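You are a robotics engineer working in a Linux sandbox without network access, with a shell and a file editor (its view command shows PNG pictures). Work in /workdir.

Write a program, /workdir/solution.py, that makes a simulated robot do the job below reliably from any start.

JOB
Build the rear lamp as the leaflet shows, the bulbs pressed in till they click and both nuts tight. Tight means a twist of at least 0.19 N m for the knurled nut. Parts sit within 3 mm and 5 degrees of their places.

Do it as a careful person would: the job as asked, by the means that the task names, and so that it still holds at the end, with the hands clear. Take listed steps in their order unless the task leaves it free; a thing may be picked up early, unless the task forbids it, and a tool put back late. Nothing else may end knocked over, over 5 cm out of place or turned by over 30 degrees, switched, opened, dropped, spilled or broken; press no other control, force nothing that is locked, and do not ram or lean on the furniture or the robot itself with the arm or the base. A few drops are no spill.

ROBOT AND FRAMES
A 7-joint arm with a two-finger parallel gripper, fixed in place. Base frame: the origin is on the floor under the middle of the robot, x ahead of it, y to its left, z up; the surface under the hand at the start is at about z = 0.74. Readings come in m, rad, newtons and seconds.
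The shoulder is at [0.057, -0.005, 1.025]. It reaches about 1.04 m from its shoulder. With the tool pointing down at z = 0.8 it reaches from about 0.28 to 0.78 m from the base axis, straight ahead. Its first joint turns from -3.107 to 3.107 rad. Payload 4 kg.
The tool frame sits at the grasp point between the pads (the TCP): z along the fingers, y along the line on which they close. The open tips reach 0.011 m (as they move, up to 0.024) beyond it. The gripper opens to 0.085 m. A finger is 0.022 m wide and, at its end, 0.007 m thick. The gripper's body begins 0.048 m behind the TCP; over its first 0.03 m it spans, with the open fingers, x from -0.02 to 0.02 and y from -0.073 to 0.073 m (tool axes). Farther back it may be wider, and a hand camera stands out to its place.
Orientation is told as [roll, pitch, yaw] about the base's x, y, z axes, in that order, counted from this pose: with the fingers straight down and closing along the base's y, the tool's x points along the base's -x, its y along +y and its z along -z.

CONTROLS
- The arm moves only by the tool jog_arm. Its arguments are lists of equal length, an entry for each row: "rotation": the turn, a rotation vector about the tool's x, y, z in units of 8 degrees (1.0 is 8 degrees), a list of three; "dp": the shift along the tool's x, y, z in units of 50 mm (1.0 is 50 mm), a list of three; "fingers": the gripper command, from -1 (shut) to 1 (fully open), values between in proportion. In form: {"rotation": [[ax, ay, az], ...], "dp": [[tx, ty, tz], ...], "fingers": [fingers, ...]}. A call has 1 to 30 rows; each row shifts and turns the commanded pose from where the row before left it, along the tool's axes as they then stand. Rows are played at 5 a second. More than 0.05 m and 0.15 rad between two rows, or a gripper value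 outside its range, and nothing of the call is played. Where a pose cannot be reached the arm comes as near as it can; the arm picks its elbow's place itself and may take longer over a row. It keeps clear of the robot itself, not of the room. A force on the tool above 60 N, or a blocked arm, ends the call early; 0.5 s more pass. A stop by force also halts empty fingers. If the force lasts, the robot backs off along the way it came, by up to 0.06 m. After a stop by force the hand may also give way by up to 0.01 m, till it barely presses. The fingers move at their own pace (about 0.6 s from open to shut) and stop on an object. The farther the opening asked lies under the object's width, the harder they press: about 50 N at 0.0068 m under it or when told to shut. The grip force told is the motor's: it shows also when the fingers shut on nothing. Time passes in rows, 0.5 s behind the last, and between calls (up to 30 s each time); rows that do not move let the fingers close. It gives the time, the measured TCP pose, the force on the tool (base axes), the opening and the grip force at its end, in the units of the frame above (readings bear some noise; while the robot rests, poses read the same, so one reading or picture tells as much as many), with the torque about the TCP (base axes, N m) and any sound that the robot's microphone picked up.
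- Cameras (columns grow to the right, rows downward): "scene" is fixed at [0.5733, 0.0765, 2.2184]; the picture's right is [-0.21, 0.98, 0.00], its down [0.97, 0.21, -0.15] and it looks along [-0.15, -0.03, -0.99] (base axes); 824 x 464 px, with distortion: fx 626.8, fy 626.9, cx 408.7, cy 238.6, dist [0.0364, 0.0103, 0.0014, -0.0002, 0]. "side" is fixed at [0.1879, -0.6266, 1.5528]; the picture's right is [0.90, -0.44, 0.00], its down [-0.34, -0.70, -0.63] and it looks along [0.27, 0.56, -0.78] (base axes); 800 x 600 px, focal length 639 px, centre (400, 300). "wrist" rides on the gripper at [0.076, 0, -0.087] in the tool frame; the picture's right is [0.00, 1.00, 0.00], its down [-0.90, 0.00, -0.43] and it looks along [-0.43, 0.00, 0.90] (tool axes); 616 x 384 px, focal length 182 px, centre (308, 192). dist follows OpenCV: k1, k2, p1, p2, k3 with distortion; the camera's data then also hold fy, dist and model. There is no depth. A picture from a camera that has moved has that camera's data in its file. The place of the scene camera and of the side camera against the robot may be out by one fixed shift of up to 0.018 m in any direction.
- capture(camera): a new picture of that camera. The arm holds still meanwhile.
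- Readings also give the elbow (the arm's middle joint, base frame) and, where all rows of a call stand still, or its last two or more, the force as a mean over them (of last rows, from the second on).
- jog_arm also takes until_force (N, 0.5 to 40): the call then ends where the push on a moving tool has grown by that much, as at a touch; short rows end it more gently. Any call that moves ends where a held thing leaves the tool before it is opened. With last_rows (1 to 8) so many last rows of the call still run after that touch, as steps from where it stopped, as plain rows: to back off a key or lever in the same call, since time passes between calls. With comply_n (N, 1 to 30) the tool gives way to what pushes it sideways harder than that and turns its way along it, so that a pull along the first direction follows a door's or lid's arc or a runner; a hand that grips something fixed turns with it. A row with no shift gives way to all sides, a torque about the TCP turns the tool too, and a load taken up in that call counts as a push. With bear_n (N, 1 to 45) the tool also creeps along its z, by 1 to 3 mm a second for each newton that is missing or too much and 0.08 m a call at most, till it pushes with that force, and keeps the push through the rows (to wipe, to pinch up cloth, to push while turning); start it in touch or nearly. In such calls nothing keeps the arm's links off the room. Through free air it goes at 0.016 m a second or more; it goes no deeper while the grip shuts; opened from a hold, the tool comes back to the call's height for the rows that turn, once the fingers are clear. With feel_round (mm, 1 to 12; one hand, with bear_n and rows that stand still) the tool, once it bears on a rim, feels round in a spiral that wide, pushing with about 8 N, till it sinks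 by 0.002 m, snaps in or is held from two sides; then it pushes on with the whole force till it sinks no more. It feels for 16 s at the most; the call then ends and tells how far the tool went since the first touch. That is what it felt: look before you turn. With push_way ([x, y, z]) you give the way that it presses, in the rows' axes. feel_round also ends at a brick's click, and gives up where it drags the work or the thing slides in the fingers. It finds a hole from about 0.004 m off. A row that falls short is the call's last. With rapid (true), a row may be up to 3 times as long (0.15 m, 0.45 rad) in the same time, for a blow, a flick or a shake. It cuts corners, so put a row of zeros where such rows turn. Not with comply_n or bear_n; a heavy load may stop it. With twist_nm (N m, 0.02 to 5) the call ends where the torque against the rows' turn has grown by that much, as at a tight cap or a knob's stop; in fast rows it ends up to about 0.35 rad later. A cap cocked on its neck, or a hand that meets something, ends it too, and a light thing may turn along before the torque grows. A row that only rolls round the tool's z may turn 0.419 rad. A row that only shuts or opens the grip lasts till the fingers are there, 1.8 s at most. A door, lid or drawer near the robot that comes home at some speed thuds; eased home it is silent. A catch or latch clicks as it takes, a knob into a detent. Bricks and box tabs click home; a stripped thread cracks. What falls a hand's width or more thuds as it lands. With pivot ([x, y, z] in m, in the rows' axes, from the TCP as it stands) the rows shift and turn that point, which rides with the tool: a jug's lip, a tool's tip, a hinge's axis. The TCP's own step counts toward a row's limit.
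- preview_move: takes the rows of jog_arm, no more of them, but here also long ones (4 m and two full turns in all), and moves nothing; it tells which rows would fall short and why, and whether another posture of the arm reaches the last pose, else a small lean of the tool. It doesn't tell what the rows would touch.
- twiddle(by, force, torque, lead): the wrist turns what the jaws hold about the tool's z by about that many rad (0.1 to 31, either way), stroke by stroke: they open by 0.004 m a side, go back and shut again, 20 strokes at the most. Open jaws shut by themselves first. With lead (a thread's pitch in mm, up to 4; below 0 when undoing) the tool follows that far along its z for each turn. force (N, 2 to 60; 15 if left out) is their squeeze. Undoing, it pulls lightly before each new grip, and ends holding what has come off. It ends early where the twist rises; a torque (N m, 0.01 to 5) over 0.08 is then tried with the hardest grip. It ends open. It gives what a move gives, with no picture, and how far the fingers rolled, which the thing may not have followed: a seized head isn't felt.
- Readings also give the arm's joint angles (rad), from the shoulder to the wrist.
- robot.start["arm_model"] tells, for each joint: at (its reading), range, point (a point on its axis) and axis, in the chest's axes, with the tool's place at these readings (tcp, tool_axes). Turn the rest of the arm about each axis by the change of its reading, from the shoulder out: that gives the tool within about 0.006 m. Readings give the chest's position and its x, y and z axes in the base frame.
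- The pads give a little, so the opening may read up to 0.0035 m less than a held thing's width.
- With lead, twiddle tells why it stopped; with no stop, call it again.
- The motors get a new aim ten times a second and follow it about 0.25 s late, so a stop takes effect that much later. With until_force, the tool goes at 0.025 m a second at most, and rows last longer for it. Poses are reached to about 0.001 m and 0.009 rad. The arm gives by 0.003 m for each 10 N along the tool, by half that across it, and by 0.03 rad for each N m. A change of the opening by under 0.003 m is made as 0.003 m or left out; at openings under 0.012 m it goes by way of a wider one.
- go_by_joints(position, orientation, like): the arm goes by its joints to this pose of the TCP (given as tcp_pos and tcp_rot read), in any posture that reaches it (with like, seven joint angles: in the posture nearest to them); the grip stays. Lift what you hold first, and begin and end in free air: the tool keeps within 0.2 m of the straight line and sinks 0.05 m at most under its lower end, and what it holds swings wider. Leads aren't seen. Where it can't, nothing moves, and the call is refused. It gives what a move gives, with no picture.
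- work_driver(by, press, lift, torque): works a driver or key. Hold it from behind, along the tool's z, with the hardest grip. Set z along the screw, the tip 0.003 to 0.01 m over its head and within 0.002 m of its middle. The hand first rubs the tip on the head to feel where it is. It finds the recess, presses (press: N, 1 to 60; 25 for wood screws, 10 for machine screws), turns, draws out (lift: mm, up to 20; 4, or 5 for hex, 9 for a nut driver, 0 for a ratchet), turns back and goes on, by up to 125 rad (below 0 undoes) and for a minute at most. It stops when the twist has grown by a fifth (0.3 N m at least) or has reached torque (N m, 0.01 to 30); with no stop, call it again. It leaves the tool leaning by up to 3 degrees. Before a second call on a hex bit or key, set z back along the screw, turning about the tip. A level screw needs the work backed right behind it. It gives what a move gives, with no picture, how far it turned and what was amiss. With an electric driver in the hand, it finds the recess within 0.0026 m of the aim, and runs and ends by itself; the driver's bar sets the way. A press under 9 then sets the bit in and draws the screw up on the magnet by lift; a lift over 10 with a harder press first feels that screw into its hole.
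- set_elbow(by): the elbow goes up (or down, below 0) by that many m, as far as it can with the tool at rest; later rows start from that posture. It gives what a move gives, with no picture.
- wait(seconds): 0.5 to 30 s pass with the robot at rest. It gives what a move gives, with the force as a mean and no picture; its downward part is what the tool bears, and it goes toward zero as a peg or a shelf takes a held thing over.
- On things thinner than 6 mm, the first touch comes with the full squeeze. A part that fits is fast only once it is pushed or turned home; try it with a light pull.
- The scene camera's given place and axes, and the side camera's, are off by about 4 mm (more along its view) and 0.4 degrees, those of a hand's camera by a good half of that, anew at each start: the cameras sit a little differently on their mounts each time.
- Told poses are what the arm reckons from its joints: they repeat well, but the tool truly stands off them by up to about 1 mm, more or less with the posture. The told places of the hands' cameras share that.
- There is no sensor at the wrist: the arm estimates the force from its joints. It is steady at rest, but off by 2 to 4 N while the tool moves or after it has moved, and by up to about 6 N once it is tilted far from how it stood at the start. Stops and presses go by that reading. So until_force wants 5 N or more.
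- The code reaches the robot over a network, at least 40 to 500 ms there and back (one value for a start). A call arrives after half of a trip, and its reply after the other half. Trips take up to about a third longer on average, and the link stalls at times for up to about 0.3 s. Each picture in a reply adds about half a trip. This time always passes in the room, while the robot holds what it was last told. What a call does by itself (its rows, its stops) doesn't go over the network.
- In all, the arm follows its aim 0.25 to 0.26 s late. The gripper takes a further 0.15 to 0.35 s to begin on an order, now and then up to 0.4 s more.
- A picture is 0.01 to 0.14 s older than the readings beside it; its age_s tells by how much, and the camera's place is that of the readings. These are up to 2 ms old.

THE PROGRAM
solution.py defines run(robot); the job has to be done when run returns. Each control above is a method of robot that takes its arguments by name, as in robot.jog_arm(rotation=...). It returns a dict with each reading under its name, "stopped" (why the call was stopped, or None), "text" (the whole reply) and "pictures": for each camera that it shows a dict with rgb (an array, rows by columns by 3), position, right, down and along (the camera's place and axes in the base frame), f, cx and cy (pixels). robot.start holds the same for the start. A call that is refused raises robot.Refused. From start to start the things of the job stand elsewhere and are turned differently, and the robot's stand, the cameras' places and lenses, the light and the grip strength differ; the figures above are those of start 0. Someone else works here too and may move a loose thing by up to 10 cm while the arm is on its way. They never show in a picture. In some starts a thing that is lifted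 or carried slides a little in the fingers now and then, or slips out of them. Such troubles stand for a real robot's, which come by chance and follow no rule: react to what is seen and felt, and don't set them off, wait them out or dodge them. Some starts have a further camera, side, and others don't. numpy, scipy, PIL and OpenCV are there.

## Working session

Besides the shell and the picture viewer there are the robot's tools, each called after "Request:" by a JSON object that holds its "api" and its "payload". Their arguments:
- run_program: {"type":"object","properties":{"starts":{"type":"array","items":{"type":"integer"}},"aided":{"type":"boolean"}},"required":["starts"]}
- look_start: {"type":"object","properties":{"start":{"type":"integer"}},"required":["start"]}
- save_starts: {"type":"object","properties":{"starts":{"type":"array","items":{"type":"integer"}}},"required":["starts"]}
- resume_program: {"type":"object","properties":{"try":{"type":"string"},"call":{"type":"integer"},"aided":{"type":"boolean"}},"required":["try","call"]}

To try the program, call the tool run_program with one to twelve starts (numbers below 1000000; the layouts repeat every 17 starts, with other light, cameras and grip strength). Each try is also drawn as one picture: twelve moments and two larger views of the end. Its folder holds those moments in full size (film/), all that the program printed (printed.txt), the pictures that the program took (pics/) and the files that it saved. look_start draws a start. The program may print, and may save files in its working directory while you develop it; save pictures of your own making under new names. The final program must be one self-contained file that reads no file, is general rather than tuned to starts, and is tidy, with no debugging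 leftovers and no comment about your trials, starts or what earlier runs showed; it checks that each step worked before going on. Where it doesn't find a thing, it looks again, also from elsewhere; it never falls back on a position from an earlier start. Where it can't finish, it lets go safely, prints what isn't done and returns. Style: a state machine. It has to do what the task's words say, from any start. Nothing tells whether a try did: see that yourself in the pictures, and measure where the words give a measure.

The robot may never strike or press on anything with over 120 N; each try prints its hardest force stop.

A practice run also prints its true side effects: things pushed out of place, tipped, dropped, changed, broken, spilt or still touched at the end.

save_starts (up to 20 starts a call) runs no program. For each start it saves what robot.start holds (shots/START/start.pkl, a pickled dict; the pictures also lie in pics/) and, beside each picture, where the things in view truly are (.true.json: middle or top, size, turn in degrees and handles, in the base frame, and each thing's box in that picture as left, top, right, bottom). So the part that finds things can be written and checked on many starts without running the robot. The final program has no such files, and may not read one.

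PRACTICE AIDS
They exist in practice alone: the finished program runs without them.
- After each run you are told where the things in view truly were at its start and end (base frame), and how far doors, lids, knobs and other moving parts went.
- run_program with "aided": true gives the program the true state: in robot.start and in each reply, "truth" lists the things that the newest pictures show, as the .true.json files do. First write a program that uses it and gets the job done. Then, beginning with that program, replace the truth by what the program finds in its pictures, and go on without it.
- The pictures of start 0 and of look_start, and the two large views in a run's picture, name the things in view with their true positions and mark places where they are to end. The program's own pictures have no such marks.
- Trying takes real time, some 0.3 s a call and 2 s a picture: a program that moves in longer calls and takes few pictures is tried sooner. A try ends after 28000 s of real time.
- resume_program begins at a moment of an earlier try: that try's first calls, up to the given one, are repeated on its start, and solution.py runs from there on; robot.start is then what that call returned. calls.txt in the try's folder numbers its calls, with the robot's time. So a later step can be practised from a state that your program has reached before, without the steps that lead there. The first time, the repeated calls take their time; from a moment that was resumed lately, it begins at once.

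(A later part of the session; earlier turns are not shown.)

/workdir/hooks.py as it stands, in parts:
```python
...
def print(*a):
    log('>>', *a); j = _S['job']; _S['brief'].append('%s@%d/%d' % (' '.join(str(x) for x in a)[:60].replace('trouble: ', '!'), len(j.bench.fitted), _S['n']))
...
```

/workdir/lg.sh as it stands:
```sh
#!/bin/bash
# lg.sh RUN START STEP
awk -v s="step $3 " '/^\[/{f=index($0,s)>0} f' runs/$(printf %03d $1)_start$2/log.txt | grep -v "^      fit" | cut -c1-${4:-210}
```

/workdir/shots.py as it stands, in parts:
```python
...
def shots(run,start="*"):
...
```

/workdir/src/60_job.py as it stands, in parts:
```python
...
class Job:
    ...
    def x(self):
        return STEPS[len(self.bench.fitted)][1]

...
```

```bash
cd /workdir; cat runs/037_start1011/printed.txt; for s in 7 8; do ./lg.sh 37 1011 $s 260; done
```

```text
slid@0; slid@1; slid@3; !the bulb is no longer where it was@4/216; slid@4; slid@7; !the bezel is no longer where it was@8/432; the lamp is built@11/651
[find] step 7 call 376 shot 84 t=657 p=[0.539 0.35  0.877] q=[ 0.7  0.8  0.2  1.2 -0.1  1.2  1. ]
    found white lens [0.4454 0.1571 0.7536] tilt 0.00 [([0.446, 0.157, 0.756], 0)] cpu 0.6
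[plan] step 7 call 385 shot 88 t=668 p=[0.431 0.06  0.864] q=[ 0.5  0.4  0.5  2.  -0.3  0.8  0.6]
    grasp 81 cost 0.00 risk 0.00 ease 0.74 pitch 0.00 w 0.046/0.070 rest None plates 0 cpu 0.3
[take] step 7 call 385 shot 88 t=668 p=[0.431 0.06  0.864] q=[ 0.5  0.4  0.5  2.  -0.3  0.8  0.6]
[bring] step 7 call 396 shot 90 t=685 p=[0.445 0.158 0.804] q=[ 0.5  0.6  0.1  1.9 -0.1  0.6  1.3]
      held [ 0.1 -0.  18. ] now [ 0.1  0.  -2.2] 0.3 SLID TRUE [-1.4  0.4 -0. ] 0
    lined up [-61.8   0.   23.9 -61.9 -30.   23.9]
[insert] step 7 call 402 shot 91 t=694 p=[0.54  0.288 0.827] q=[ 0.6  0.8  0.1  1.4 -0.1  1.   1.1]
      height 23.9 (enough 18.0)
      #404 jog_arm t=699 p=[0.5399, 0.2883, 0.8183] F=[-1.5, -1.1, 8.2] T=[-0.02, 0.26, -0.01] w=0.0452/18 stop='' heard='thud, thud' 
      height 14.8 (enough 18.0)
[check] step 7 call 406 shot 91 t=702 p=[0.54  0.288 0.875] q=[ 0.6  0.7  0.1  1.3 -0.1  1.1  1.1]
    seen [0.3 0.7 3.3] 0.008 end_step
    true [[-63.2, 0.7, 30.1, 0]]
[find] step 8 call 408 shot 92 t=703 p=[0.54  0.288 0.874] q=[ 0.6  0.7  0.1  1.3 -0.1  1.1  1.1]
    found bezel [0.5187 0.8011 0.755 ] tilt 0.38 [([0.52, 0.801, 0.755], 21)] cpu 4.9
[plan] step 8 call 418 shot 96 t=723 p=[0.564 0.695 0.828] q=[ 1.   1.2  0.2  0.7 -0.4  0.7  0.3]
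    grasp 111 cost 2.20 risk 1.77 ease 0.55 pitch 0.85 w 0.018/0.046 rest [0.7493 0.1095 0.7521] plates 0 cpu 1.3
[take] step 8 call 420 shot 98 t=723 p=[0.564 0.695 0.828] q=[ 1.   1.2  0.2  0.7 -0.4  0.7  0.3]
>> trouble: the bezel is no longer where it was
[recover] step 8 call 432 shot 100 t=742 p=[0.488 0.786 0.766] q=[ 0.8  1.4 -0.4  0.6 -0.4  0.6  1.1]
[find] step 8 call 433 shot 100 t=744 p=[0.487 0.786 0.816] q=[ 0.8  1.3 -0.3  0.6 -0.5  0.6  1.1]
    found bezel [0.5191 0.8176 0.7508] tilt 0.27 [([0.52, 0.818, 0.751], 15)] cpu 0.7
[plan] step 8 call 440 shot 102 t=754 p=[0.56  0.692 0.828] q=[ 1.   1.2  0.2  0.8 -0.4  0.6  0.3]
    grasp 236 cost 1.80 risk 2.25 ease 0.29 pitch 0.80 w 0.000/0.000 rest [0.5194 0.5968 0.754 ] plates 0 cpu 0.3
[draw_near] step 8 call 440 shot 102 t=754 p=[0.56  0.692 0.828] q=[ 1.   1.2  0.2  0.8 -0.4  0.6  0.3]
      #441 jog_arm t=758 p=[0.5108, 0.8082, 0.813] F=[-1.4, -0.5, 0.6] T=[0.14, -0.09, -0.1] w=0.0000/23 stop='' heard=None 
      #442 jog_arm t=759 p=[0.5112, 0.8082, 0.8139] F=[-1.4, -0.6, 0.5] T=[0.13, -0.11, -0.1] w=0.0000/24 stop='' heard=None 
      #444 jog_arm t=760 p=[0.5112, 0.8082, 0.8139] F=[-1.4, -0.6, 0.6] T=[0.13, -0.1, -0.1] w=0.0000/22 stop='' heard=None 
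      #445 jog_arm t=763 p=[0.5111, 0.8083, 0.7675] F=[-2.3, -0.6, 0.9] T=[0.12, -0.07, -0.18] w=0.0000/24 stop='' heard=None 
      #446 jog_arm t=770 p=[0.5124, 0.6594, 0.7686] F=[-0.8, 0.6, -0.4] T=[0.15, -0.01, -0.2] w=0.0000/23 stop='' heard=None 
      #447 jog_arm t=774 p=[0.5144, 0.5751, 0.7688] F=[-1.6, -1.6, -0.7] T=[0.37, -0.16, -0.11] w=0.0000/23 stop='' heard=None 
      #448 jog_arm t=775 p=[0.5138, 0.5832, 0.7677] F=[-3.3, -1.6, 0.2] T=[0.35, -0.28, -0.33] w=0.0000/23 stop='' heard=None 
      #449 jog_arm t=777 p=[0.5142, 0.5826, 0.829] F=[-0.4, -0.7, -1.1] T=[0.27, -0.15, -0.18] w=0.0000/23 stop='' heard=None 
[find] step 8 call 449 shot 103 t=777 p=[0.514 0.583 0.829] q=[ 0.7  0.9 -0.2  1.6 -0.2 -0.1  0.4]
    found bezel [0.5174 0.5891 0.7572] tilt 0.00 [([0.518, 0.589, 0.757], 0)] cpu 0.7
[plan] step 8 call 457 shot 105 t=788 p=[0.566 0.509 0.843] q=[ 0.8  0.9  0.2  1.1 -0.3  0.8  0.3]
    grasp 12 cost 0.80 risk 0.00 ease 1.00 pitch 0.40 w 0.058/0.078 rest None plates 0 cpu 0.5
[take] step 8 call 457 shot 105 t=788 p=[0.566 0.509 0.843] q=[ 0.8  0.9  0.2  1.1 -0.3  0.8  0.3]
[bring] step 8 call 466 shot 107 t=805 p=[0.481 0.594 0.804] q=[1.1 1.1 0.  0.8 0.4 1.1 1.7]
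      held [-26.8  -0.   29.9] now [-0.5  0.   0. ] 0.1  TRUE [-0.3 -0.3  0.9] 0
      held [-26.8  -0.   29.9] now [-0.8  0.1  0.3] 0.3  TRUE [-1.2 -0.4  0.7] 0
    lined up [  -0.1   -0.1   49.  -125.1    0.2   49.7]
[insert] step 8 call 478 shot 109 t=827 p=[0.54  0.313 0.841] q=[ 0.7  0.8  0.6  1.6 -1.   1.  -1.3]
      height 49.7 (enough 25.0)
      #480 jog_arm t=833 p=[0.5399, 0.3125, 0.809] F=[-1.2, 0.3, 1.1] T=[-0.05, -0.15, -0.1] w=0.0580/31 stop='touch' heard=None 
      held [-26.8  -0.   29.9] now [-0.9  0.1  0.3] 0.3  TRUE [-1.  -0.5  0.4] 0
      height 17.4 (enough 25.0)
[check] step 8 call 484 shot 110 t=838 p=[0.539 0.313 0.869] q=[ 0.7  0.7  0.6  1.6 -0.9  1.  -1.3]
    seen [-0.7  1.1 -0.4] 0.018 end_step
    true [[-0.2, 0.6, 19.1, 1]]
```

View /workdir/runs/037_start1011/film.png

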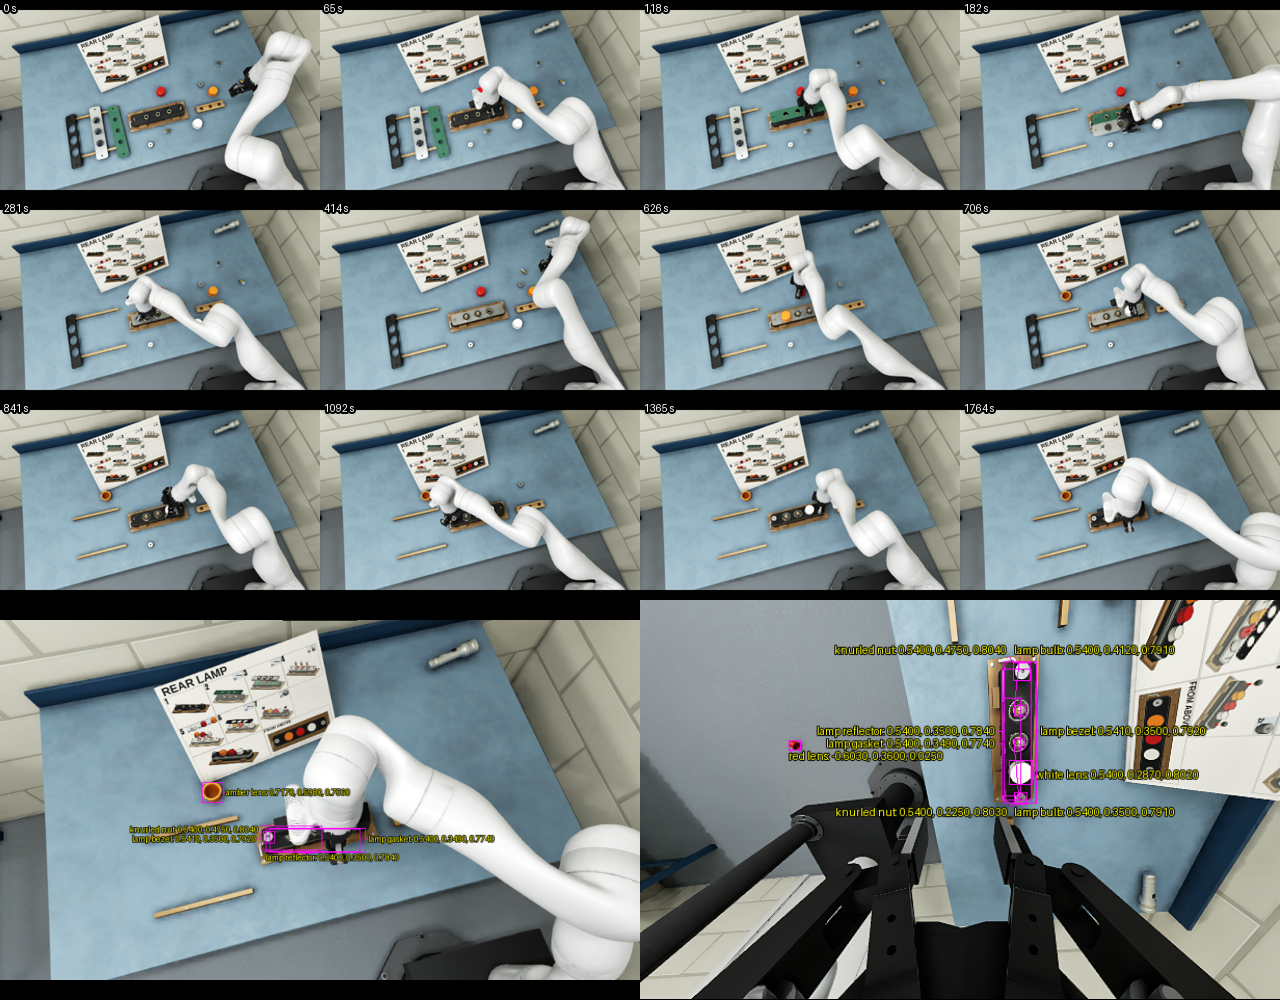

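```bash
cd /workdir; for s in 5 6; do ./lg.sh 37 1011 $s 260; done; sed -n 395,410p runs/037_start1011/calls.txt | cut -c1-400; cat t58.py; cat shots.py; cat dev.py
```

```text
[find] step 5 call 293 shot 65 t=520 p=[0.539 0.289 0.876] q=[ 1.1  1.   1.3  1.4 -1.   1.4  0.7]
    found amber lens [0.6011 0.016  0.7536] tilt 0.00 [([0.602, 0.016, 0.756], 0)] cpu 0.7
[plan] step 5 call 302 shot 69 t=531 p=[ 0.548 -0.071  0.864] q=[ 0.5  1.   1.4  1.6 -1.   1.4  1. ]
    grasp 18 cost 0.00 risk 0.00 ease 1.00 pitch 0.00 w 0.046/0.070 rest None plates 0 cpu 0.4
[take] step 5 call 302 shot 69 t=531 p=[ 0.548 -0.071  0.864] q=[ 0.5  1.   1.4  1.6 -1.   1.4  1. ]
[bring] step 5 call 315 shot 71 t=553 p=[0.601 0.016 0.804] q=[ 0.7  1.3  1.5  1.5 -1.3  1.5 -1.3]
      held [ 0.2 -0.  17.4] now [ 0.1 -0.   0.1] 0.0  TRUE [-0.9  0.4 -0.2] 0
    lined up [62.6 -0.  23.7 47.7 26.  23.7]
[insert] step 5 call 322 shot 72 t=568 p=[0.54  0.413 0.829] q=[ 1.1  1.1  1.1  1.  -1.   1.4  1.4]
      height 23.7 (enough 18.0)
      height 14.0 (enough 18.0)
[check] step 5 call 326 shot 72 t=575 p=[0.54  0.412 0.876] q=[ 1.1  1.1  1.1  1.  -0.9  1.5  1.3]
    seen [1.2 0.4 2.6] 0.006 end_step
    true [[61.8, -0.5, 30.1, 0]]
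[find] step 6 call 328 shot 73 t=577 p=[0.54  0.413 0.876] q=[ 1.1  1.1  1.1  1.  -0.9  1.5  1.3]
    found red lens [0.6721 0.2993 0.7535] tilt 0.00 [([0.672, 0.299, 0.756], 0)] cpu 1.8
[plan] step 6 call 347 shot 80 t=607 p=[0.661 0.193 0.863] q=[ 0.5  0.9  0.5  1.  -0.4  1.3  0.4]
    grasp 18 cost 0.00 risk 0.00 ease 1.00 pitch 0.00 w 0.046/0.070 rest None plates 0 cpu 0.3
[take] step 6 call 347 shot 80 t=607 p=[0.661 0.193 0.863] q=[ 0.5  0.9  0.5  1.  -0.4  1.3  0.4]
[bring] step 6 call 360 shot 82 t=629 p=[0.672 0.299 0.805] q=[ 0.7  1.2  0.9  0.8 -0.8  1.4 -2.2]
      held [ 0.4 -0.  18.2] now [ 0.  -0.   0.4] 0.2  TRUE [-0.9  0.  -0.1] 0
    lined up [ -0.1   0.8  23.7 -15.   26.8  23.6]
[insert] step 6 call 370 shot 83 t=648 p=[0.539 0.35  0.83 ] q=[ 0.7  0.9  0.2  1.2 -0.1  1.   1. ]
      height 23.7 (enough 18.0)
      height 13.8 (enough 18.0)
[check] step 6 call 374 shot 83 t=656 p=[0.539 0.35  0.877] q=[ 0.7  0.8  0.2  1.2 -0.1  1.2  1. ]
    seen [ 0.1  0.3 -0.5] 0.01 end_step
    true [[-0.2, 0.6, 30.1, 0]]
395 683.1 s jog_arm
396 685.3 s jog_arm
397 687.5 s jog_arm
398 688.7 s jog_arm
399 689.0 s capture
400 690.6 s jog_arm
401 693.0 s jog_arm
402 694.2 s jog_arm
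403 697.0 s jog_arm
404 698.6 s jog_arm
405 700.4 s jog_arm
406 702.2 s jog_arm
407 703.4 s jog_arm
408 703.6 s capture
409 705.3 s jog_arm
410 705.6 s capture
from t57 import *
import re
ims=[];L=[]
for arg in sys.argv[1:]:
    run,st,i=arg.split('.'); i=int(i); d='runs/%03d_start%s'%(int(run),st)
    S=pickle.load(open(d+'/shots.pkl','rb')); a,b=S[i],S[i+1]; part=STEPS[a['step']][0]
    nears=[vec(*map(float,m.split())) for m in re.findall(r'fallen near \[(.*?)\]',open(d+'/log.txt').read())]
    c=vec(*a['pic']['position']); near=min(nears,key=lambda n:norm(flat(n-c)))
    p=answer(globals(),a,b,near); V=[load(s,globals()) for s in (a,b)]
    print(arg,part.name,p and p.p,p and p.R[:,2],near,[(t['centre'],t['tilt']) for t in a['truth'] if part.name in t['name']])
    at=p.p if p else near
    ims+=[draw(v,p and model(v,part,p),2.5,around(v,at,40)) for v in V]; L+=[arg,part.name]
sheet('v/a.png',ims,6,L)
import sys
from dev import *
def shots(run,start="*"):
    out=[]
    for s in pickle.load(open(glob.glob(f'/workdir/runs/{int(run):03d}_start{start}/shots.pkl')[0],'rb')):
        m=Mount()
        if isinstance(s,tuple):
            m.true=Pose(s[3],s[4]); v=View(s[1],s[2],m); v.tag=s[0]
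        else:
            m.true=Pose(*s['mount']); p=dict(s['pic']); p['rgb']=cv2.imdecode(p['rgb'],1); s['pic']=p
            v=View(p,s['width'],m) if s['cam']=='wrist' else View(p); v.tag=s['tag']; v.s=s
            for k in('lamp','leaflet','held','pose'): setattr(v,k,s[k] and Pose(*s[k]))
            v.step=s['step']; v.truth=s['truth']; v.part=STEPS[min(v.step,10)][0]
        out.append(v)
    return out
def model(v,part,P): return P(part.edges(P.inv()(v.camera.p)).points)
class FakeRobot:
    class Refused(Exception): pass
def fake_job(start,v):
    R=FakeRobot(); R.start=pickle.load(open(f'/workdir/shots/{start}/start.pkl','rb')); j=Job(R)
    j.bench.lamp=v.lamp; j.bench.leaflet=v.leaflet; j.bench.fitted=STEPS[:v.step]; j.view=v; return j
if __name__=='__main__':
    V=shots(*sys.argv[1].split("."))
    if len(sys.argv)>2:
        idx=eval(sys.argv[2]); crop=eval(sys.argv[3]); sc=float(sys.argv[4]); cols=int(sys.argv[5])
        sheet('v/a.png',[draw(V[i],None,sc,crop) for i in idx],cols,[f'{i} {V[i].tag}' for i in idx])
    else: print([(i,v.tag) for i,v in enumerate(V)])
import pickle, sys, glob, os, json
src=''.join(open(f).read() for f in sorted(glob.glob('/workdir/src/*.py')))
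exec(compile(src,'/workdir/v/all.py','exec')); open('/workdir/v/all.py','w').write(src)
np.set_printoptions(precision=4,suppress=True,linewidth=200)
def draw(view,pts,sc=3,crop=None,im=None,col=(255,0,255)):
    if im is None: im=cv2.resize(view.rgb.clip(0,255).astype(np.uint8),None,fx=sc,fy=sc,interpolation=cv2.INTER_CUBIC)
    if pts is not None and len(pts):
        for (u,v),s in zip(view.project(pts),view.sees(pts)):
            if abs(u)<5000 and abs(v)<5000: cv2.circle(im,(int(round(((u+0.5)*sc-0.5)*16)),int(round(((v+0.5)*sc-0.5)*16))),14,col if s else (255,255,0),-1,cv2.LINE_AA,4)
    if crop is not None: im=im[int(crop[1]*sc):int(crop[3]*sc),int(crop[0]*sc):int(crop[2]*sc)]
    return im
def around(view,pt,half,hy=None):
    u,v=view.project(np.array(pt)); hy=hy or half
    u=int(np.clip(u,half,view.size[0]-half)); v=int(np.clip(v,hy,view.size[1]-hy)); return (u-half,v-hy,u+half,v+hy)
def sheet(f,ims,cols,labels=None):
    h=max(i.shape[0] for i in ims); w=max(i.shape[1] for i in ims)
    rows=(len(ims)+cols-1)//cols; M=np.zeros((rows*h,cols*w,3),np.uint8)
    for k,i in enumerate(ims):
        M[k//cols*h:k//cols*h+i.shape[0],k%cols*w:k%cols*w+i.shape[1]]=i if i.ndim==3 else i[...,None]
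        if labels: cv2.putText(M,str(labels[k]),(k%cols*w+3,k//cols*h+14),0,0.5,(255,255,0),1)
    cv2.imwrite(f,M[:,:,::-1])
def rounded(hl,hw,rc,z,step=0.006):
    P=[];T=[]
    for s in (1,-1):
        for x in np.linspace(-1,1,41)*(hl-rc): P.append((x,s*hw,z)); T.append((-s,0,0))
        for y in np.linspace(-1,1,7)*(hw-rc): P.append((s*hl,y,z)); T.append((0,s,0))
        for t in (1,-1):
            for a in np.linspace(0.25,1.32,3): P.append((s*(hl-rc+rc*math.cos(a)),t*(hw-rc+rc*math.sin(a)),z)); T.append((-t*math.sin(a),s*math.cos(a),0))
    T=np.array(T,float); return np.array(P),T,np.cross(T,UP)
def fit_general(views,geo,p0,sig,reaches=(6,3,1.5,1.5),least=10):
    """geo(p,i)->(points,tangents,use,camera)"""
    names=list(sig); s=np.array([sig[k] for k in names]); u=np.zeros(len(s))
    P=lambda u:{**p0,**{k:p0.get(k,0)+u[j]*s[j] for j,k in enumerate(names)}}
    for reach in reaches:
        M=[]
        for i,v in enumerate(views):
            pts,tan,use,cam=geo(P(u),i); v.camera=cam
            px,n,st,seen=v.find_edges(pts,tan,reach); g=use&seen&(st>least); M.append((g,px[g],n[g]))
        def res(u,split=False):
            p=P(u); out=[]
            for i,v in enumerate(views):
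                pts,_,_,cam=geo(p,i); g,px,n=M[i]; out.append(np.einsum('ij,ij->i',v.project(pts[g],cam)-px,n)+p.get('bias',0))
            return out if split else np.concatenate(out)
        sc=max(0.3,reach/4)
        for _ in range(3):
            r=res(u); J=np.stack([(res(u+1e-3*e)-r)*1e3 for e in np.eye(len(u))],1)
            for _ in range(4):
                w=1/(1+(r/sc)**2)/(3*sc)**2; H=J.T@(J*w[:,None])+np.eye(len(u)); st=-np.linalg.solve(H,J.T@(w*r)+u); u=u+st; r=r+J@st
    return P(u),res(u,True),dict(zip(names,np.sqrt(np.diag(np.linalg.inv(H)))*s))
```

```bash
cd /workdir; grep -l "thud" runs/0[23]*/log.txt | wc -l; grep -H "thud" runs/0[23]*/log.txt | cut -c1-250 | tail -60
```

```text
8
runs/030_start0/log.txt:      #89 jog_arm t=199 p=[0.427, -0.2336, 0.9092] F=[1.4, 0.3, -0.6] T=[-0.21, 0.1, 0.06] w=0.0504/0 stop='' heard='thud' 
runs/030_start0/log.txt:      #122 jog_arm t=260 p=[0.3905, -0.2261, 0.8951] F=[0.5, -1.1, -0.4] T=[0.11, -0.23, -0.11] w=0.0495/0 stop='' heard='thud' 
runs/030_start2/log.txt:      #58 wait t=126 p=[0.6267, 0.1725, 0.8658] F=[-0.5, 1.1, -2.7] T=[-0.19, -0.03, 0.08] w=0.0504/0 stop='' heard='thud, thud, thud' 
runs/030_start2/log.txt:      #181 wait t=320 p=[0.5865, 0.2083, 0.8745] F=[-2.4, 1.6, -2.9] T=[-0.16, -0.39, -0.18] w=0.0504/0 stop='' heard='thud' 
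runs/030_start3/log.txt:      #57 jog_arm t=120 p=[0.501, 0.1803, 0.8873] F=[-1.8, -1.7, -1.7] T=[0.45, -0.33, -0.24] w=0.0500/0 stop='' heard='thud' 
runs/030_start6/log.txt:      #56 jog_arm t=120 p=[0.5817, 0.1084, 0.8961] F=[-0.3, 0.9, -0.4] T=[-0.16, -0.04, 0.03] w=0.0496/0 stop='' heard='thud, thud' 
runs/030_start6/log.txt:      #57 wait t=123 p=[0.5817, 0.1083, 0.8956] F=[-0.2, 0.8, -0.4] T=[-0.17, -0.03, 0.02] w=0.0496/0 stop='' heard='thud' 
runs/030_start6/log.txt:      #182 jog_arm t=326 p=[0.4228, 0.2497, 0.8898] F=[-0.3, -0.2, -0.3] T=[0.05, -0.06, 0.09] w=0.0503/0 stop='' heard='thud' 
runs/030_start7/log.txt:      #41 wait t=97 p=[0.4649, 0.3605, 0.8747] F=[-1.9, 0.1, -1.1] T=[0.1, -0.18, 0.19] w=0.0503/0 stop='' heard='thud, thud' 
runs/030_start7/log.txt:      #89 jog_arm t=176 p=[0.4125, 0.2524, 0.8897] F=[-1.0, 0.1, 0.6] T=[0.07, -0.15, -0.13] w=0.0503/0 stop='' heard='thud' 
runs/030_start7/log.txt:      #176 jog_arm t=311 p=[0.3142, 0.3599, 0.8771] F=[-0.3, -1.4, -0.1] T=[0.32, -0.19, -0.18] w=0.0503/0 stop='' heard='thud' 
runs/030_start9/log.txt:      #41 jog_arm t=94 p=[0.3958, -0.2212, 0.8996] F=[-1.7, 1.5, -2.3] T=[-0.34, -0.27, -0.17] w=0.0504/0 stop='' heard='thud, thud' 
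runs/030_start9/log.txt:      #91 jog_arm t=166 p=[0.3488, -0.2889, 0.8952] F=[-0.8, 1.1, -2.6] T=[-0.07, -0.04, 0.09] w=0.0504/0 stop='' heard='thud' 
runs/032_start98/log.txt:      #538 jog_arm t=826 p=[0.4587, 0.1285, 0.853] F=[3.5, -1.0, 1.0] T=[0.04, 0.44, 0.0] w=0.0380/0 stop='' heard='thud' 
runs/037_start1011/log.txt:      #404 jog_arm t=699 p=[0.5399, 0.2883, 0.8183] F=[-1.5, -1.1, 8.2] T=[-0.02, 0.26, -0.01] w=0.0452/18 stop='' heard='thud, thud' 
```

```bash
cd /workdir; python shots.py 37.1011 "[83,90,91,92]" "(0,0,616,384)" 1.5 2; python - <<'E'
from shots import *
V=shots(37,1011)
for i in (83,84,87,88,89,90,91,92):
    v=V[i]; print(i,v.tag,v.s['call'],[(t['name'],t['centre'],t['tilt']) for t in (v.truth or []) if 'lens' in t['name']])
E
```

```text
83 check wrist 376 [('amber lens', [0.54, 0.412, 0.802], 0), ('red lens', [0.539, 0.35, 0.802], 0), ('white lens', [0.446, 0.157, 0.756], 0)]
84 find scene 378 [('amber lens', [0.54, 0.412, 0.802], 0), ('red lens', [0.539, 0.35, 0.802], 0), ('white lens', [0.446, 0.157, 0.756], 0)]
87 find wrist 385 [('amber lens', [0.54, 0.412, 0.802], 0), ('red lens', [0.539, 0.35, 0.802], 0), ('white lens', [0.446, 0.157, 0.756], 0)]
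88 take wrist 388 [('amber lens', [0.54, 0.412, 0.802], 0), ('red lens', [0.539, 0.35, 0.802], 0), ('white lens', [0.446, 0.157, 0.756], 0)]
89 take wrist 392 [('amber lens', [0.54, 0.412, 0.802], 0), ('red lens', [0.539, 0.35, 0.802], 0), ('white lens', [0.446, 0.157, 0.756], 0)]
90 bring wrist 399 [('amber lens', [0.54, 0.412, 0.802], 0), ('red lens', [0.539, 0.35, 0.802], 0), ('white lens', [0.46, 0.287, 0.848], 0)]
91 check wrist 408 [('amber lens', [0.717, 0.598, 0.756], 180), ('red lens', [-0.694, 0.652, 0.025], 97), ('white lens', [0.539, 0.287, 0.802], 0)]
92 find scene 410 [('amber lens', [0.717, 0.598, 0.756], 180), ('red lens', [-0.935, 0.412, 0.025], 97), ('white lens', [0.539, 0.287, 0.802], 0)]
```

View /workdir/v/a.png

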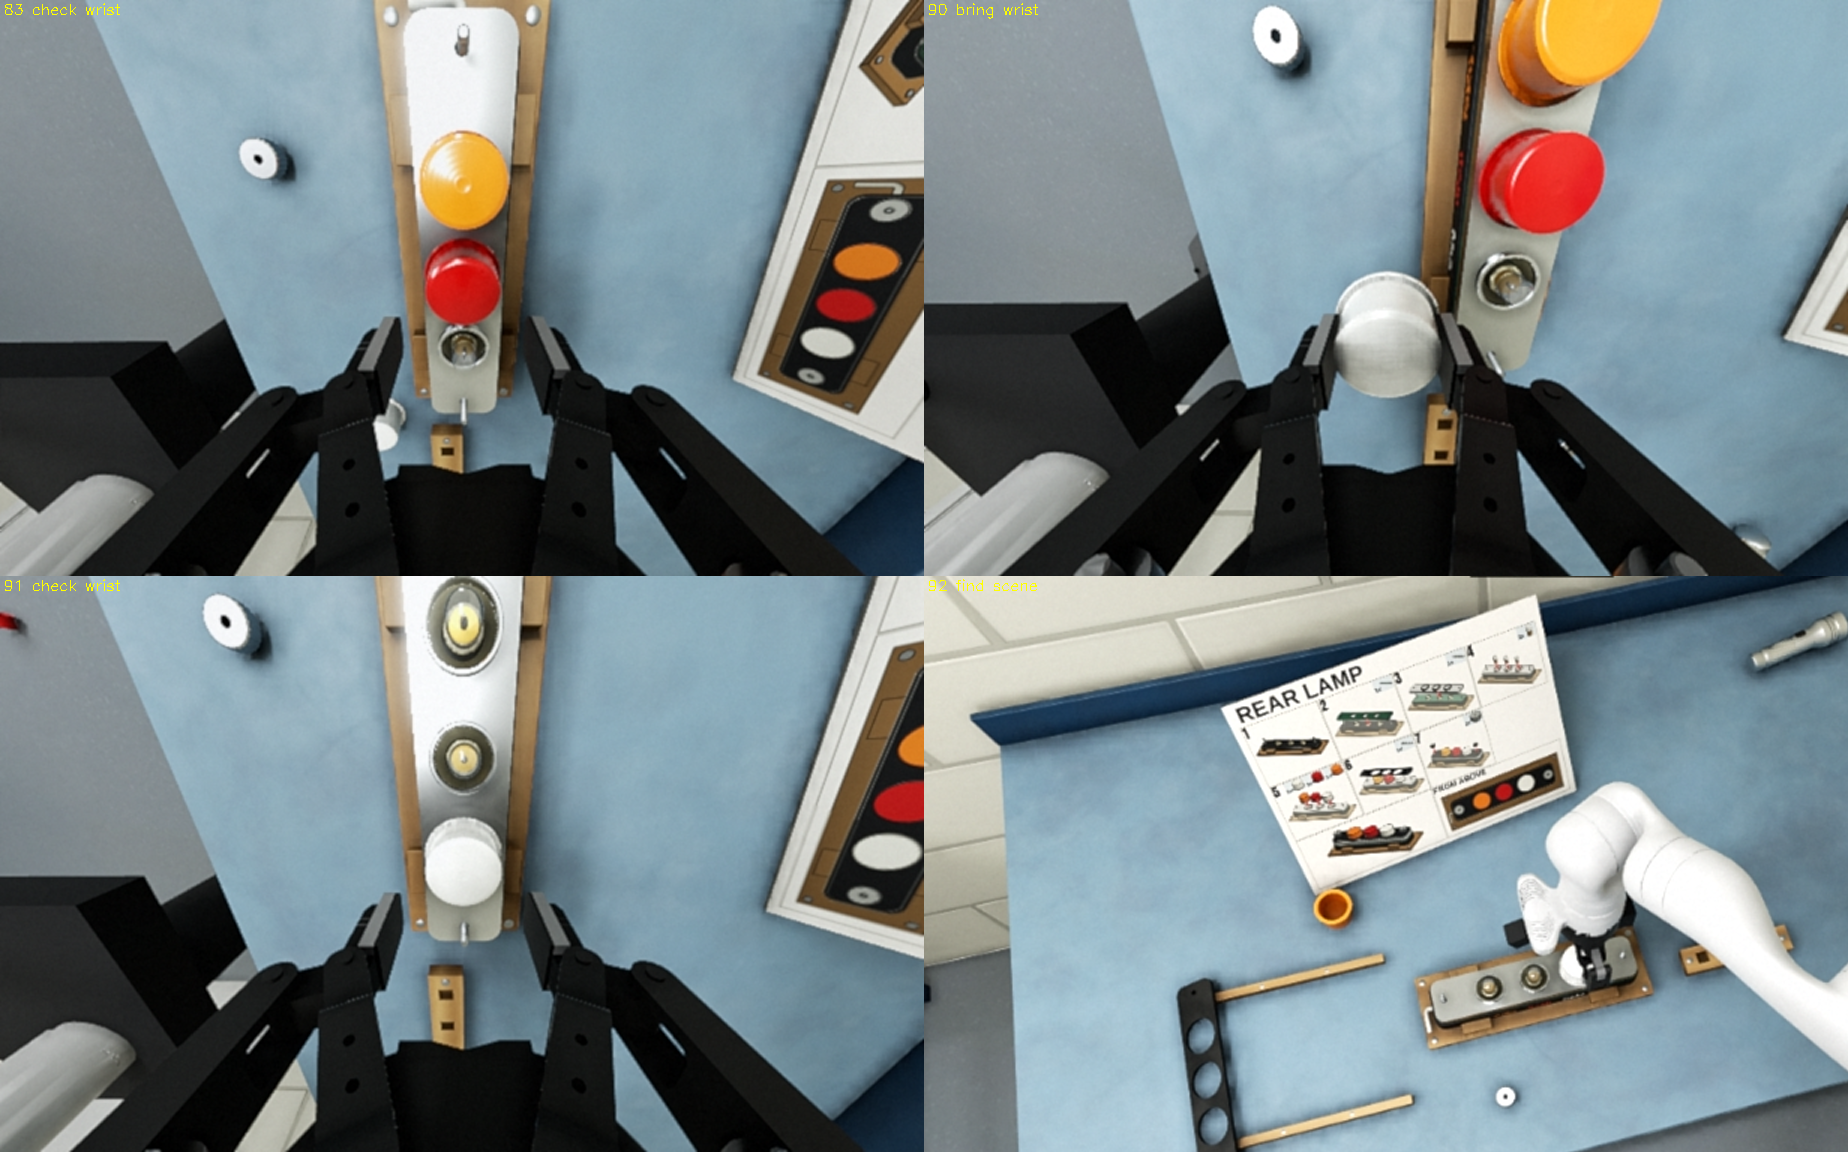

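```bash
cd /workdir; cat > solution.py <<'E'
import numpy as np
def run(robot):
    s=robot.start
    w=0.046-0.0035; f=2*w/0.085-1
    def show(r,tag):
        t=robot.capture(camera='wrist')['truth']
        print(tag,r['tcp_pos'],r['wrist_force'],r.get('heard'),[(x['name'][:8],x['centre'],x['tilt']) for x in t if 'lens' in x['name'] or 'refl' in x['name']])
    show(s,'start')
    for k in range(5):
        r=robot.jog_arm(rotation=[[0,0,0]],dp=[[0,0,0.0008/0.05]],fingers=[f]); show(r,k)
E
./lg.sh 37 1012 0 260 | head -70; cat runs/037_start1012/printed.txt
```

```text
[survey] step 0 call 0 shot 0 t=0 p=[ 0.365 -0.28   1.084] q=[-0.7  0.2  0.1  1.5 -0.   1.4 -2.4]
    lamp [ 0.4799 -0.048   0.772 ] 1.5708 leaflet [ 0.7349 -0.143   0.74  ] 0.07 mount [0. 0. 0.] [0. 0. 0.]
[calibrate] step 0 call 14 shot 6 t=18 p=[0.128 0.394 1.12 ] q=[ 1.4 -0.1  0.   1.9  0.   0.9 -0. ]
      cal [-0.9  0.9  3.1 -1.6  2.4 -0.8 -3.8  1.6 -0.1 -4.3] share 0.92 n 1040
    lamp [ 0.4903 -0.0518  0.7719] 1.5665 leaflet [ 0.7353 -0.1428  0.74  ] 0.07 mount [-0.9  0.9  3.1] [-1.6  2.4 -0.8]
[find] step 0 call 27 shot 10 t=60 p=[ 0.493 -0.106  0.856] q=[-0.   0.6  0.3  1.8 -0.2  0.8  2. ]
    found gasket [0.5656 0.1621 0.756 ] tilt 0.11 [([0.565, 0.164, 0.755], 5)] cpu 5.4
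[plan] step 0 call 35 shot 14 t=76 p=[0.545 0.062 0.864] q=[ 0.5  0.7  0.6  1.6 -0.5  1.   0.6]
    grasp 108 cost 0.00 risk 0.00 ease 1.00 pitch 0.00 w 0.058/0.078 rest [ 0.4878 -0.5918  0.7546] plates 1 cpu 4.8
[take] step 0 call 37 shot 16 t=76 p=[0.545 0.062 0.864] q=[ 0.5  0.7  0.6  1.6 -0.5  1.   0.6]
[lay_down] step 0 call 47 shot 18 t=93 p=[0.596 0.156 0.801] q=[ 0.6  0.9  0.7  1.4 -0.6  1.  -0. ]
      #49 jog_arm t=102 p=[0.457, -0.5865, 0.7633] F=[1.0, 1.9, -1.6] T=[-0.21, 0.36, 0.02] w=0.0579/44 stop='touch' heard=None 
[find] step 0 call 51 shot 18 t=105 p=[ 0.457 -0.587  0.824] q=[-0.8  1.3  1.1  0.6 -1.   1.6 -2.1]
    found gasket [ 0.4868 -0.5935  0.7421] tilt 0.00 [([0.488, -0.593, 0.742], 0)] cpu 0.7
[plan] step 0 call 58 shot 20 t=116 p=[ 0.391 -0.611  0.844] q=[-0.7  1.   0.8  1.3 -0.9  0.9  0.7]
    grasp 6 cost 0.40 risk 0.00 ease 1.00 pitch 0.20 w 0.058/0.078 rest None plates 0 cpu 1.4
[take] step 0 call 58 shot 20 t=116 p=[ 0.391 -0.611  0.844] q=[-0.7  1.   0.8  1.3 -0.9  0.9  0.7]
[bring] step 0 call 69 shot 22 t=134 p=[ 0.454 -0.587  0.792] q=[-0.7  1.2  1.   0.9 -1.1  1.3 -1.9]
      held [-29.1  -0.   25.7] now [-0.3  0.2 -0.2] 0.5  TRUE [-2.4  0.4  0.6] 1
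      held [-29.1  -0.   25.7] now [-0.8  0.2 -0.2] 0.3  TRUE [-2.3  0.7  1.3] 0
    lined up [  -0.     0.4   38.9 -125.     0.1   39.2]
[insert] step 0 call 80 shot 24 t=147 p=[ 0.49  -0.086  0.832] q=[ 0.2  0.7  0.8  1.8 -0.8  1.1 -0.6]
      height 39.2 (enough 8.0)
      #82 jog_arm t=153 p=[0.4902, -0.0855, 0.7984] F=[0.5, 2.3, 0.1] T=[-0.04, 0.17, -0.15] w=0.0579/45 stop='touch' heard=None 
      held [-29.1  -0.   25.7] now [-1.   0.3 -2.3] 2.5 SLID TRUE [-2.3  0.2 -1.3] 2
      height 13.4 (enough 8.0)
[bring] step 0 call 85 shot 25 t=156 p=[ 0.49  -0.083  0.832] q=[ 0.2  0.7  0.8  1.8 -0.8  1.1 -0.6]
      #88 jog_arm t=160 p=[0.4237, -0.0833, 0.9512] F=[-0.1, 0.5, 0.7] T=[-0.05, 0.2, 0.03] w=0.0039/1 stop='stopped in row 3: the held thing left the tool; the commanded pose is now the measured one' heard=None 
      slip on path [([-24, 61, 125], -1.62), ([-24, 61, 162], -1.62), ([-24, 61, 200], -1.62), ([-24, 61, 237], -1.62), ([-24, 61, 274], -1.62), ([-24, 61, 311], -1.62), ([-24, 61, 348], -1.62)] rows 7 at [-0.0318  0.0665  0.1793] -1.58
>> trouble: the part left the fingers
[recover] step 0 call 89 shot 25 t=161 p=[ 0.424 -0.083  0.951] q=[ 0.4  0.4  1.   1.9 -0.5  1.2 -0.8]
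[check] step 0 call 90 shot 25 t=162 p=[ 0.424 -0.084  1.002] q=[ 0.4  0.3  1.   1.8 -0.4  1.3 -0.9]
>> trouble: the gasket is not in its place
[recover] step 0 call 99 shot 28 t=173 p=[ 0.422 -0.135  0.866] q=[ 0.1  0.5  0.6  2.  -0.4  0.8  0.6]
[find] step 0 call 100 shot 28 t=174 p=[ 0.422 -0.134  0.916] q=[ 0.1  0.4  0.6  1.9 -0.3  0.9  0.5]
      fallen near [ 0.4237 -0.0833  0.9512] -> [ 0.4509 -0.0432  0.7752] [-0.4196  0.0047  0.9077] [([0.451, -0.042, 0.775], 24)] cpu 8.8
    found gasket [ 0.4509 -0.0432  0.7752] tilt 0.43 [([0.451, -0.042, 0.775], 24)] cpu 9.4
[plan] step 0 call 106 shot 30 t=180 p=[ 0.406 -0.172  0.849] q=[-0.   0.5  0.6  2.  -0.4  0.7  0.6]
>> trouble: no way to take the gasket
[recover] step 0 call 106 shot 30 t=180 p=[ 0.406 -0.172  0.849] q=[-0.   0.5  0.6  2.  -0.4  0.7  0.6]
[find] step 0 call 107 shot 30 t=191 p=[ 0.405 -0.172  0.899] q=[ 0.   0.4  0.6  1.9 -0.3  0.9  0.6]
      fallen near [ 0.4517 -0.0432  0.7734] -> [ 0.4506 -0.0433  0.7749] [-0.428   0.0052  0.9037] [([0.451, -0.042, 0.775], 24)] cpu 9.0
    found gasket [ 0.4506 -0.0433  0.7749] tilt 0.44 [([0.451, -0.042, 0.775], 24)] cpu 9.7
[plan] step 0 call 113 shot 32 t=197 p=[ 0.39  -0.127  0.903] q=[ 0.1  0.3  0.6  2.  -0.3  0.8  0.5]
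>> trouble: no way to take the gasket
[recover] step 0 call 113 shot 32 t=197 p=[ 0.39  -0.127  0.903] q=[ 0.1  0.3  0.6  2.  -0.3  0.8  0.5]
[find] step 0 call 114 shot 32 t=208 p=[ 0.391 -0.127  0.953] q=[ 0.2  0.2  0.7  2.  -0.2  1.   0.5]
      fallen near [ 0.4515 -0.0433  0.7731] -> [ 0.4508 -0.0434  0.7752] [-0.4266  0.0051  0.9044] [([0.451, -0.042, 0.775], 24)] cpu 8.8
    found gasket [ 0.4508 -0.0434  0.7752] tilt 0.44 [([0.451, -0.042, 0.775], 24)] cpu 9.4
[plan] step 0 call 120 shot 34 t=214 p=[ 0.39  -0.127  0.903] q=[ 0.1  0.3  0.6  2.  -0.2  0.8  0.5]
>> trouble: no way to take the gasket
[recover] step 0 call 120 shot 34 t=214 p=[ 0.39  -0.127  0.903] q=[ 0.1  0.3  0.6  2.  -0.2  0.8  0.5]
[find] step 0 call 121 shot 34 t=225 p=[ 0.39  -0.127  0.953] q=[ 0.2  0.2  0.6  2.  -0.2  1.   0.4]
      fallen near [ 0.4516 -0.0434  0.7734] -> [ 0.4507 -0.0432  0.775 ] [-0.425   0.0053  0.9052] [([0.451, -0.042, 0.775], 24)] cpu 9.3
    found gasket [ 0.4507 -0.0432  0.775 ] tilt 0.44 [([0.451, -0.042, 0.775], 24)] cpu 10.0
[plan] step 0 call 127 shot 36 t=231 p=[ 0.39  -0.127  0.903] q=[ 0.1  0.3  0.6  2.  -0.2  0.8  0.5]
>> trouble: no way to take the gasket
[recover] step 0 call 127 shot 36 t=231 p=[ 0.39  -0.127  0.903] q=[ 0.1  0.3  0.6  2.  -0.2  0.8  0.5]
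[find] step 0 call 128 shot 36 t=243 p=[ 0.39  -0.127  0.953] q=[ 0.1  0.2  0.6  2.  -0.2  1.   0.4]
      fallen near [ 0.4515 -0.0432  0.7732] -> [ 0.4507 -0.0433  0.775 ] [-0.4257  0.0047  0.9048] [([0.451, -0.042, 0.775], 24)] cpu 9.5
    found gasket [ 0.4507 -0.0433  0.775 ] tilt 0.44 [([0.451, -0.042, 0.775], 24)] cpu 10.2
[plan] step 0 call 134 shot 38 t=249 p=[ 0.39  -0.127  0.903] q=[ 0.1  0.3  0.6  2.  -0.2  0.8  0.5]
>> trouble: no way to take the gasket
[recover] step 0 call 134 shot 38 t=249 p=[ 0.39  -0.127  0.903] q=[ 0.1  0.3  0.6  2.  -0.2  0.8  0.5]
[find] step 0 call 135 shot 38 t=261 p=[ 0.39  -0.127  0.954] q=[ 0.1  0.2  0.6  2.  -0.2  1.   0.4]
      fallen near [0.3621 0.3488 0.7719] -> None None [([0.451, -0.042, 0.775], 24)] cpu 8.2
      fallen near [0.3612 0.1488 0.7719] -> None None [([0.451, -0.042, 0.775], 24)] cpu 9.0
      fallen near [ 0.3604 -0.0512  0.7719] -> [ 0.4511 -0.0437  0.7752] [-0.4143 -0.0019  0.9101] [([0.451, -0.042, 0.775], 24)] cpu 9.2
      fallen near [ 0.3595 -0.2512  0.7719] -> None None [([0.451, -0.042, 0.775], 24)] cpu 9.4
      fallen near [ 0.3587 -0.4512  0.7719] -> None None [([0.451, -0.042, 0.775], 24)] cpu 8.0
 the gasket@0/106; !no way to take the gasket@0/113; !no way to take the gasket@0/120; !no way to take the gasket@0/127; !no way to take the gasket@0/134; !the gasket is not in sight@0/255; !no way to take the gasket@0/262; !no way to take the gasket@0/269; !no way to take the gasket@0/276; !no way to take the gasket@0/283; !no way to take the gasket@0/290; !the gasket is not in sight@0/413; !no way to take the gasket@0/420; !no way to take the gasket@0/427; !no way to take the gasket@0/434; !no way to take the gasket@0/441; !no way to take the gasket@0/448; !the gasket is not in sight@0/573; !no way to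 take the gasket@0/580; not done: fit the gasket, fit the reflector, fit the bulb, f@0/583
```

Request:
{"api": "resume_program", "payload": {"try": "037_start1011", "call": 403, "aided": true}}

```text
start 1011: the program ran to its end; ended at 705 s after 11 calls; force stops 0; side effects: ws lens red on the floor; ws lens white is still touched; picture: runs/038_start1011/film.png
truly, at the start (base frame, m): lamp gasket middle [0.512, 0.571, 0.756], turned 2.0 degrees; lamp reflector middle [0.53, 0.67, 0.762], turned 0.0 degrees; amber lens middle [0.602, 0.016, 0.756], turned -5.0 degrees; red lens middle [0.672, 0.299, 0.756], turned -134.0 degrees; white lens middle [0.446, 0.157, 0.756], turned 82.0 degrees; lamp bezel middle [0.52, 0.801, 0.755], turned 1.0 degrees; lamp bulb middle [0.762, -0.073, 0.749], turned 29.0 degrees; lamp bulb middle [0.617, -0.167, 0.749], turned 94.0 degrees; lamp bulb middle [0.446, 0.325, 0.749], turned -15.0 degrees; knurled nut middle [0.399, 0.424, 0.748], turned 30.0 degrees; knurled nut middle [0.66, 0.069, 0.748], turned -87.0 degrees
truly, at the end (base frame, m): lamp gasket middle [0.54, 0.349, 0.774], turned 90.0 degrees; lamp reflector middle [0.54, 0.35, 0.784], turned 90.0 degrees; amber lens middle [0.717, 0.598, 0.756], turned 5.0 degrees; red lens middle [-0.705, 0.29, 0.025], turned -156.0 degrees; white lens middle [0.54, 0.287, 0.802], turned 80.0 degrees; lamp bezel middle [0.52, 0.801, 0.755], turned 1.0 degrees; lamp bulb middle [0.54, 0.288, 0.791], turned 147.0 degrees; lamp bulb middle [0.54, 0.35, 0.791], turned 160.0 degrees; lamp bulb middle [0.54, 0.412, 0.791], turned 176.0 degrees; knurled nut middle [0.399, 0.424, 0.748], turned 30.0 degrees; knurled nut middle [0.66, 0.069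, 0.748], turned -87.0 degrees; leaflet middle [0.884, 0.433, 0.873], turned -80.0 degrees
start [0.5394, 0.2882, 0.8189] [-0.8, -0.5, 2.9] None [('lamp ref', [0.54, 0.35, 0.784], 0), ('amber le', [0.717, 0.598, 0.756], 180), ('red lens', [-0.103, 0.375, 0.119], 61), ('white le', [0.539, 0.287, 0.803], 1)]
0 [0.5395, 0.2883, 0.8188] [-1.1, -0.7, 5.0] thud [('lamp ref', [0.54, 0.35, 0.784], 0), ('amber le', [0.717, 0.598, 0.756], 180), ('red lens', [-0.876, 0.619, 0.025], 97), ('white le', [0.539, 0.287, 0.803], 1)]
1 [0.5396, 0.2885, 0.8185] [-1.3, -0.7, 6.0] None [('lamp ref', [0.54, 0.35, 0.784], 0), ('amber le', [0.717, 0.598, 0.756], 180), ('red lens', [-0.867, 0.324, 0.025], 97), ('white le', [0.539, 0.287, 0.802], 0)]
2 [0.5396, 0.2885, 0.8185] [-1.0, 0.1, 6.7] None [('lamp ref', [0.54, 0.35, 0.784], 0), ('amber le', [0.717, 0.598, 0.756], 180), ('red lens', [-0.566, 0.465, 0.025], 97), ('white le', [0.539, 0.287, 0.802], 0)]
3 [0.5396, 0.2884, 0.8184] [-1.2, -0.1, 7.9] None [('lamp ref', [0.54, 0.35, 0.784], 0), ('amber le', [0.717, 0.598, 0.756], 180), ('red lens', [-0.917, 0.572, 0.025], 97), ('white le', [0.54, 0.287, 0.802], 0)]
4 [0.5398, 0.2883, 0.8183] [-1.7, -0.5, 9.3] None [('lamp ref', [0.54, 0.35, 0.784], 0), ('amber le', [0.717, 0.598, 0.756], 180), ('red lens', [-0.607, 0.354, 0.025], 97), ('white le', [0.54, 0.287, 0.802], 0)]
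```

```bash
cd /workdir; cat > solution.py <<'E'
import numpy as np
def run(robot):
    s=robot.start
    w=0.046-0.0035; f=2*w/0.085-1
    def show(r,tag):
        t=robot.capture(camera='wrist')['truth']
        print(tag,r['tcp_pos'],r['wrist_force'][2],r.get('heard'),[(x['name'][:3],x['centre'][2],x['tilt']) for x in t if 'lens' in x['name'] or 'refl' in x['name']])
    show(s,'start')
    for k in range(8):
        r=robot.jog_arm(rotation=[[0,0,0]],dp=[[0,0,0.0015/0.05]],fingers=[f]); show(r,k)
E
python shots.py 37.1012 "[24,28,29,31]" "(0,0,616,384)" 1.5 2
```

```text
(no output)
```

Request:
{"api": "resume_program", "payload": {"try": "037_start1011", "call": 402, "aided": true}}

```text
start 1011: the program ran to its end; ended at 706 s after 17 calls; force stops 0; side effects: ws lens white is still touched; picture: runs/039_start1011/film.png
truly, at the start (base frame, m): lamp gasket middle [0.512, 0.571, 0.756], turned 2.0 degrees; lamp reflector middle [0.53, 0.67, 0.762], turned 0.0 degrees; amber lens middle [0.602, 0.016, 0.756], turned -5.0 degrees; red lens middle [0.672, 0.299, 0.756], turned -134.0 degrees; white lens middle [0.446, 0.157, 0.756], turned 82.0 degrees; lamp bezel middle [0.52, 0.801, 0.755], turned 1.0 degrees; lamp bulb middle [0.762, -0.073, 0.749], turned 29.0 degrees; lamp bulb middle [0.617, -0.167, 0.749], turned 94.0 degrees; lamp bulb middle [0.446, 0.325, 0.749], turned -15.0 degrees; knurled nut middle [0.399, 0.424, 0.748], turned 30.0 degrees; knurled nut middle [0.66, 0.069, 0.748], turned -87.0 degrees
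truly, at the end (base frame, m): lamp gasket middle [0.54, 0.349, 0.774], turned 90.0 degrees; lamp reflector middle [0.539, 0.349, 0.784], turned 90.0 degrees; amber lens middle [0.54, 0.411, 0.802], turned -155.0 degrees; red lens middle [0.539, 0.349, 0.802], turned 76.0 degrees; white lens middle [0.54, 0.287, 0.802], turned 82.0 degrees; lamp bezel middle [0.52, 0.801, 0.755], turned 1.0 degrees; lamp bulb middle [0.54, 0.288, 0.791], turned 147.0 degrees; lamp bulb middle [0.54, 0.35, 0.791], turned 160.0 degrees; lamp bulb middle [0.54, 0.412, 0.791], turned 176.0 degrees; knurled nut middle [0.399, 0.424, 0.748], turned 30.0 degrees; knurled nut middle [0.66, 0.069, 0.748], turned -87.0 degrees; leaflet middle [0.884, 0.433, 0.873], turned -80.0 degrees
start [0.5393, 0.2882, 0.8272] -0.1 None [('lam', 0.784, 0), ('amb', 0.802, 0), ('red', 0.802, 0), ('whi', 0.81, 0)]
0 [0.5394, 0.288, 0.8259] -0.9 None [('lam', 0.784, 0), ('amb', 0.802, 0), ('red', 0.802, 0), ('whi', 0.809, 0)]
1 [0.5394, 0.2881, 0.8249] -0.7 None [('lam', 0.784, 0), ('amb', 0.802, 0), ('red', 0.802, 0), ('whi', 0.808, 0)]
2 [0.5394, 0.2882, 0.8226] 0.0 None [('lam', 0.784, 0), ('amb', 0.802, 0), ('red', 0.802, 0), ('whi', 0.806, 1)]
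3 [0.5392, 0.2882, 0.822] 0.0 None [('lam', 0.784, 0), ('amb', 0.802, 0), ('red', 0.802, 0), ('whi', 0.805, 1)]
4 [0.5391, 0.288, 0.8196] -0.3 None [('lam', 0.784, 0), ('amb', 0.802, 0), ('red', 0.802, 0), ('whi', 0.802, 1)]
5 [0.5398, 0.2874, 0.8195] 1.8 None [('lam', 0.784, 0), ('amb', 0.802, 0), ('red', 0.802, 0), ('whi', 0.802, 0)]
6 [0.5398, 0.2875, 0.8193] 4.2 None [('lam', 0.784, 0), ('amb', 0.802, 0), ('red', 0.802, 0), ('whi', 0.802, 0)]
7 [0.5399, 0.2875, 0.8193] 6.1 None [('lam', 0.784, 0), ('amb', 0.802, 0), ('red', 0.802, 0), ('whi', 0.802, 0)]
```

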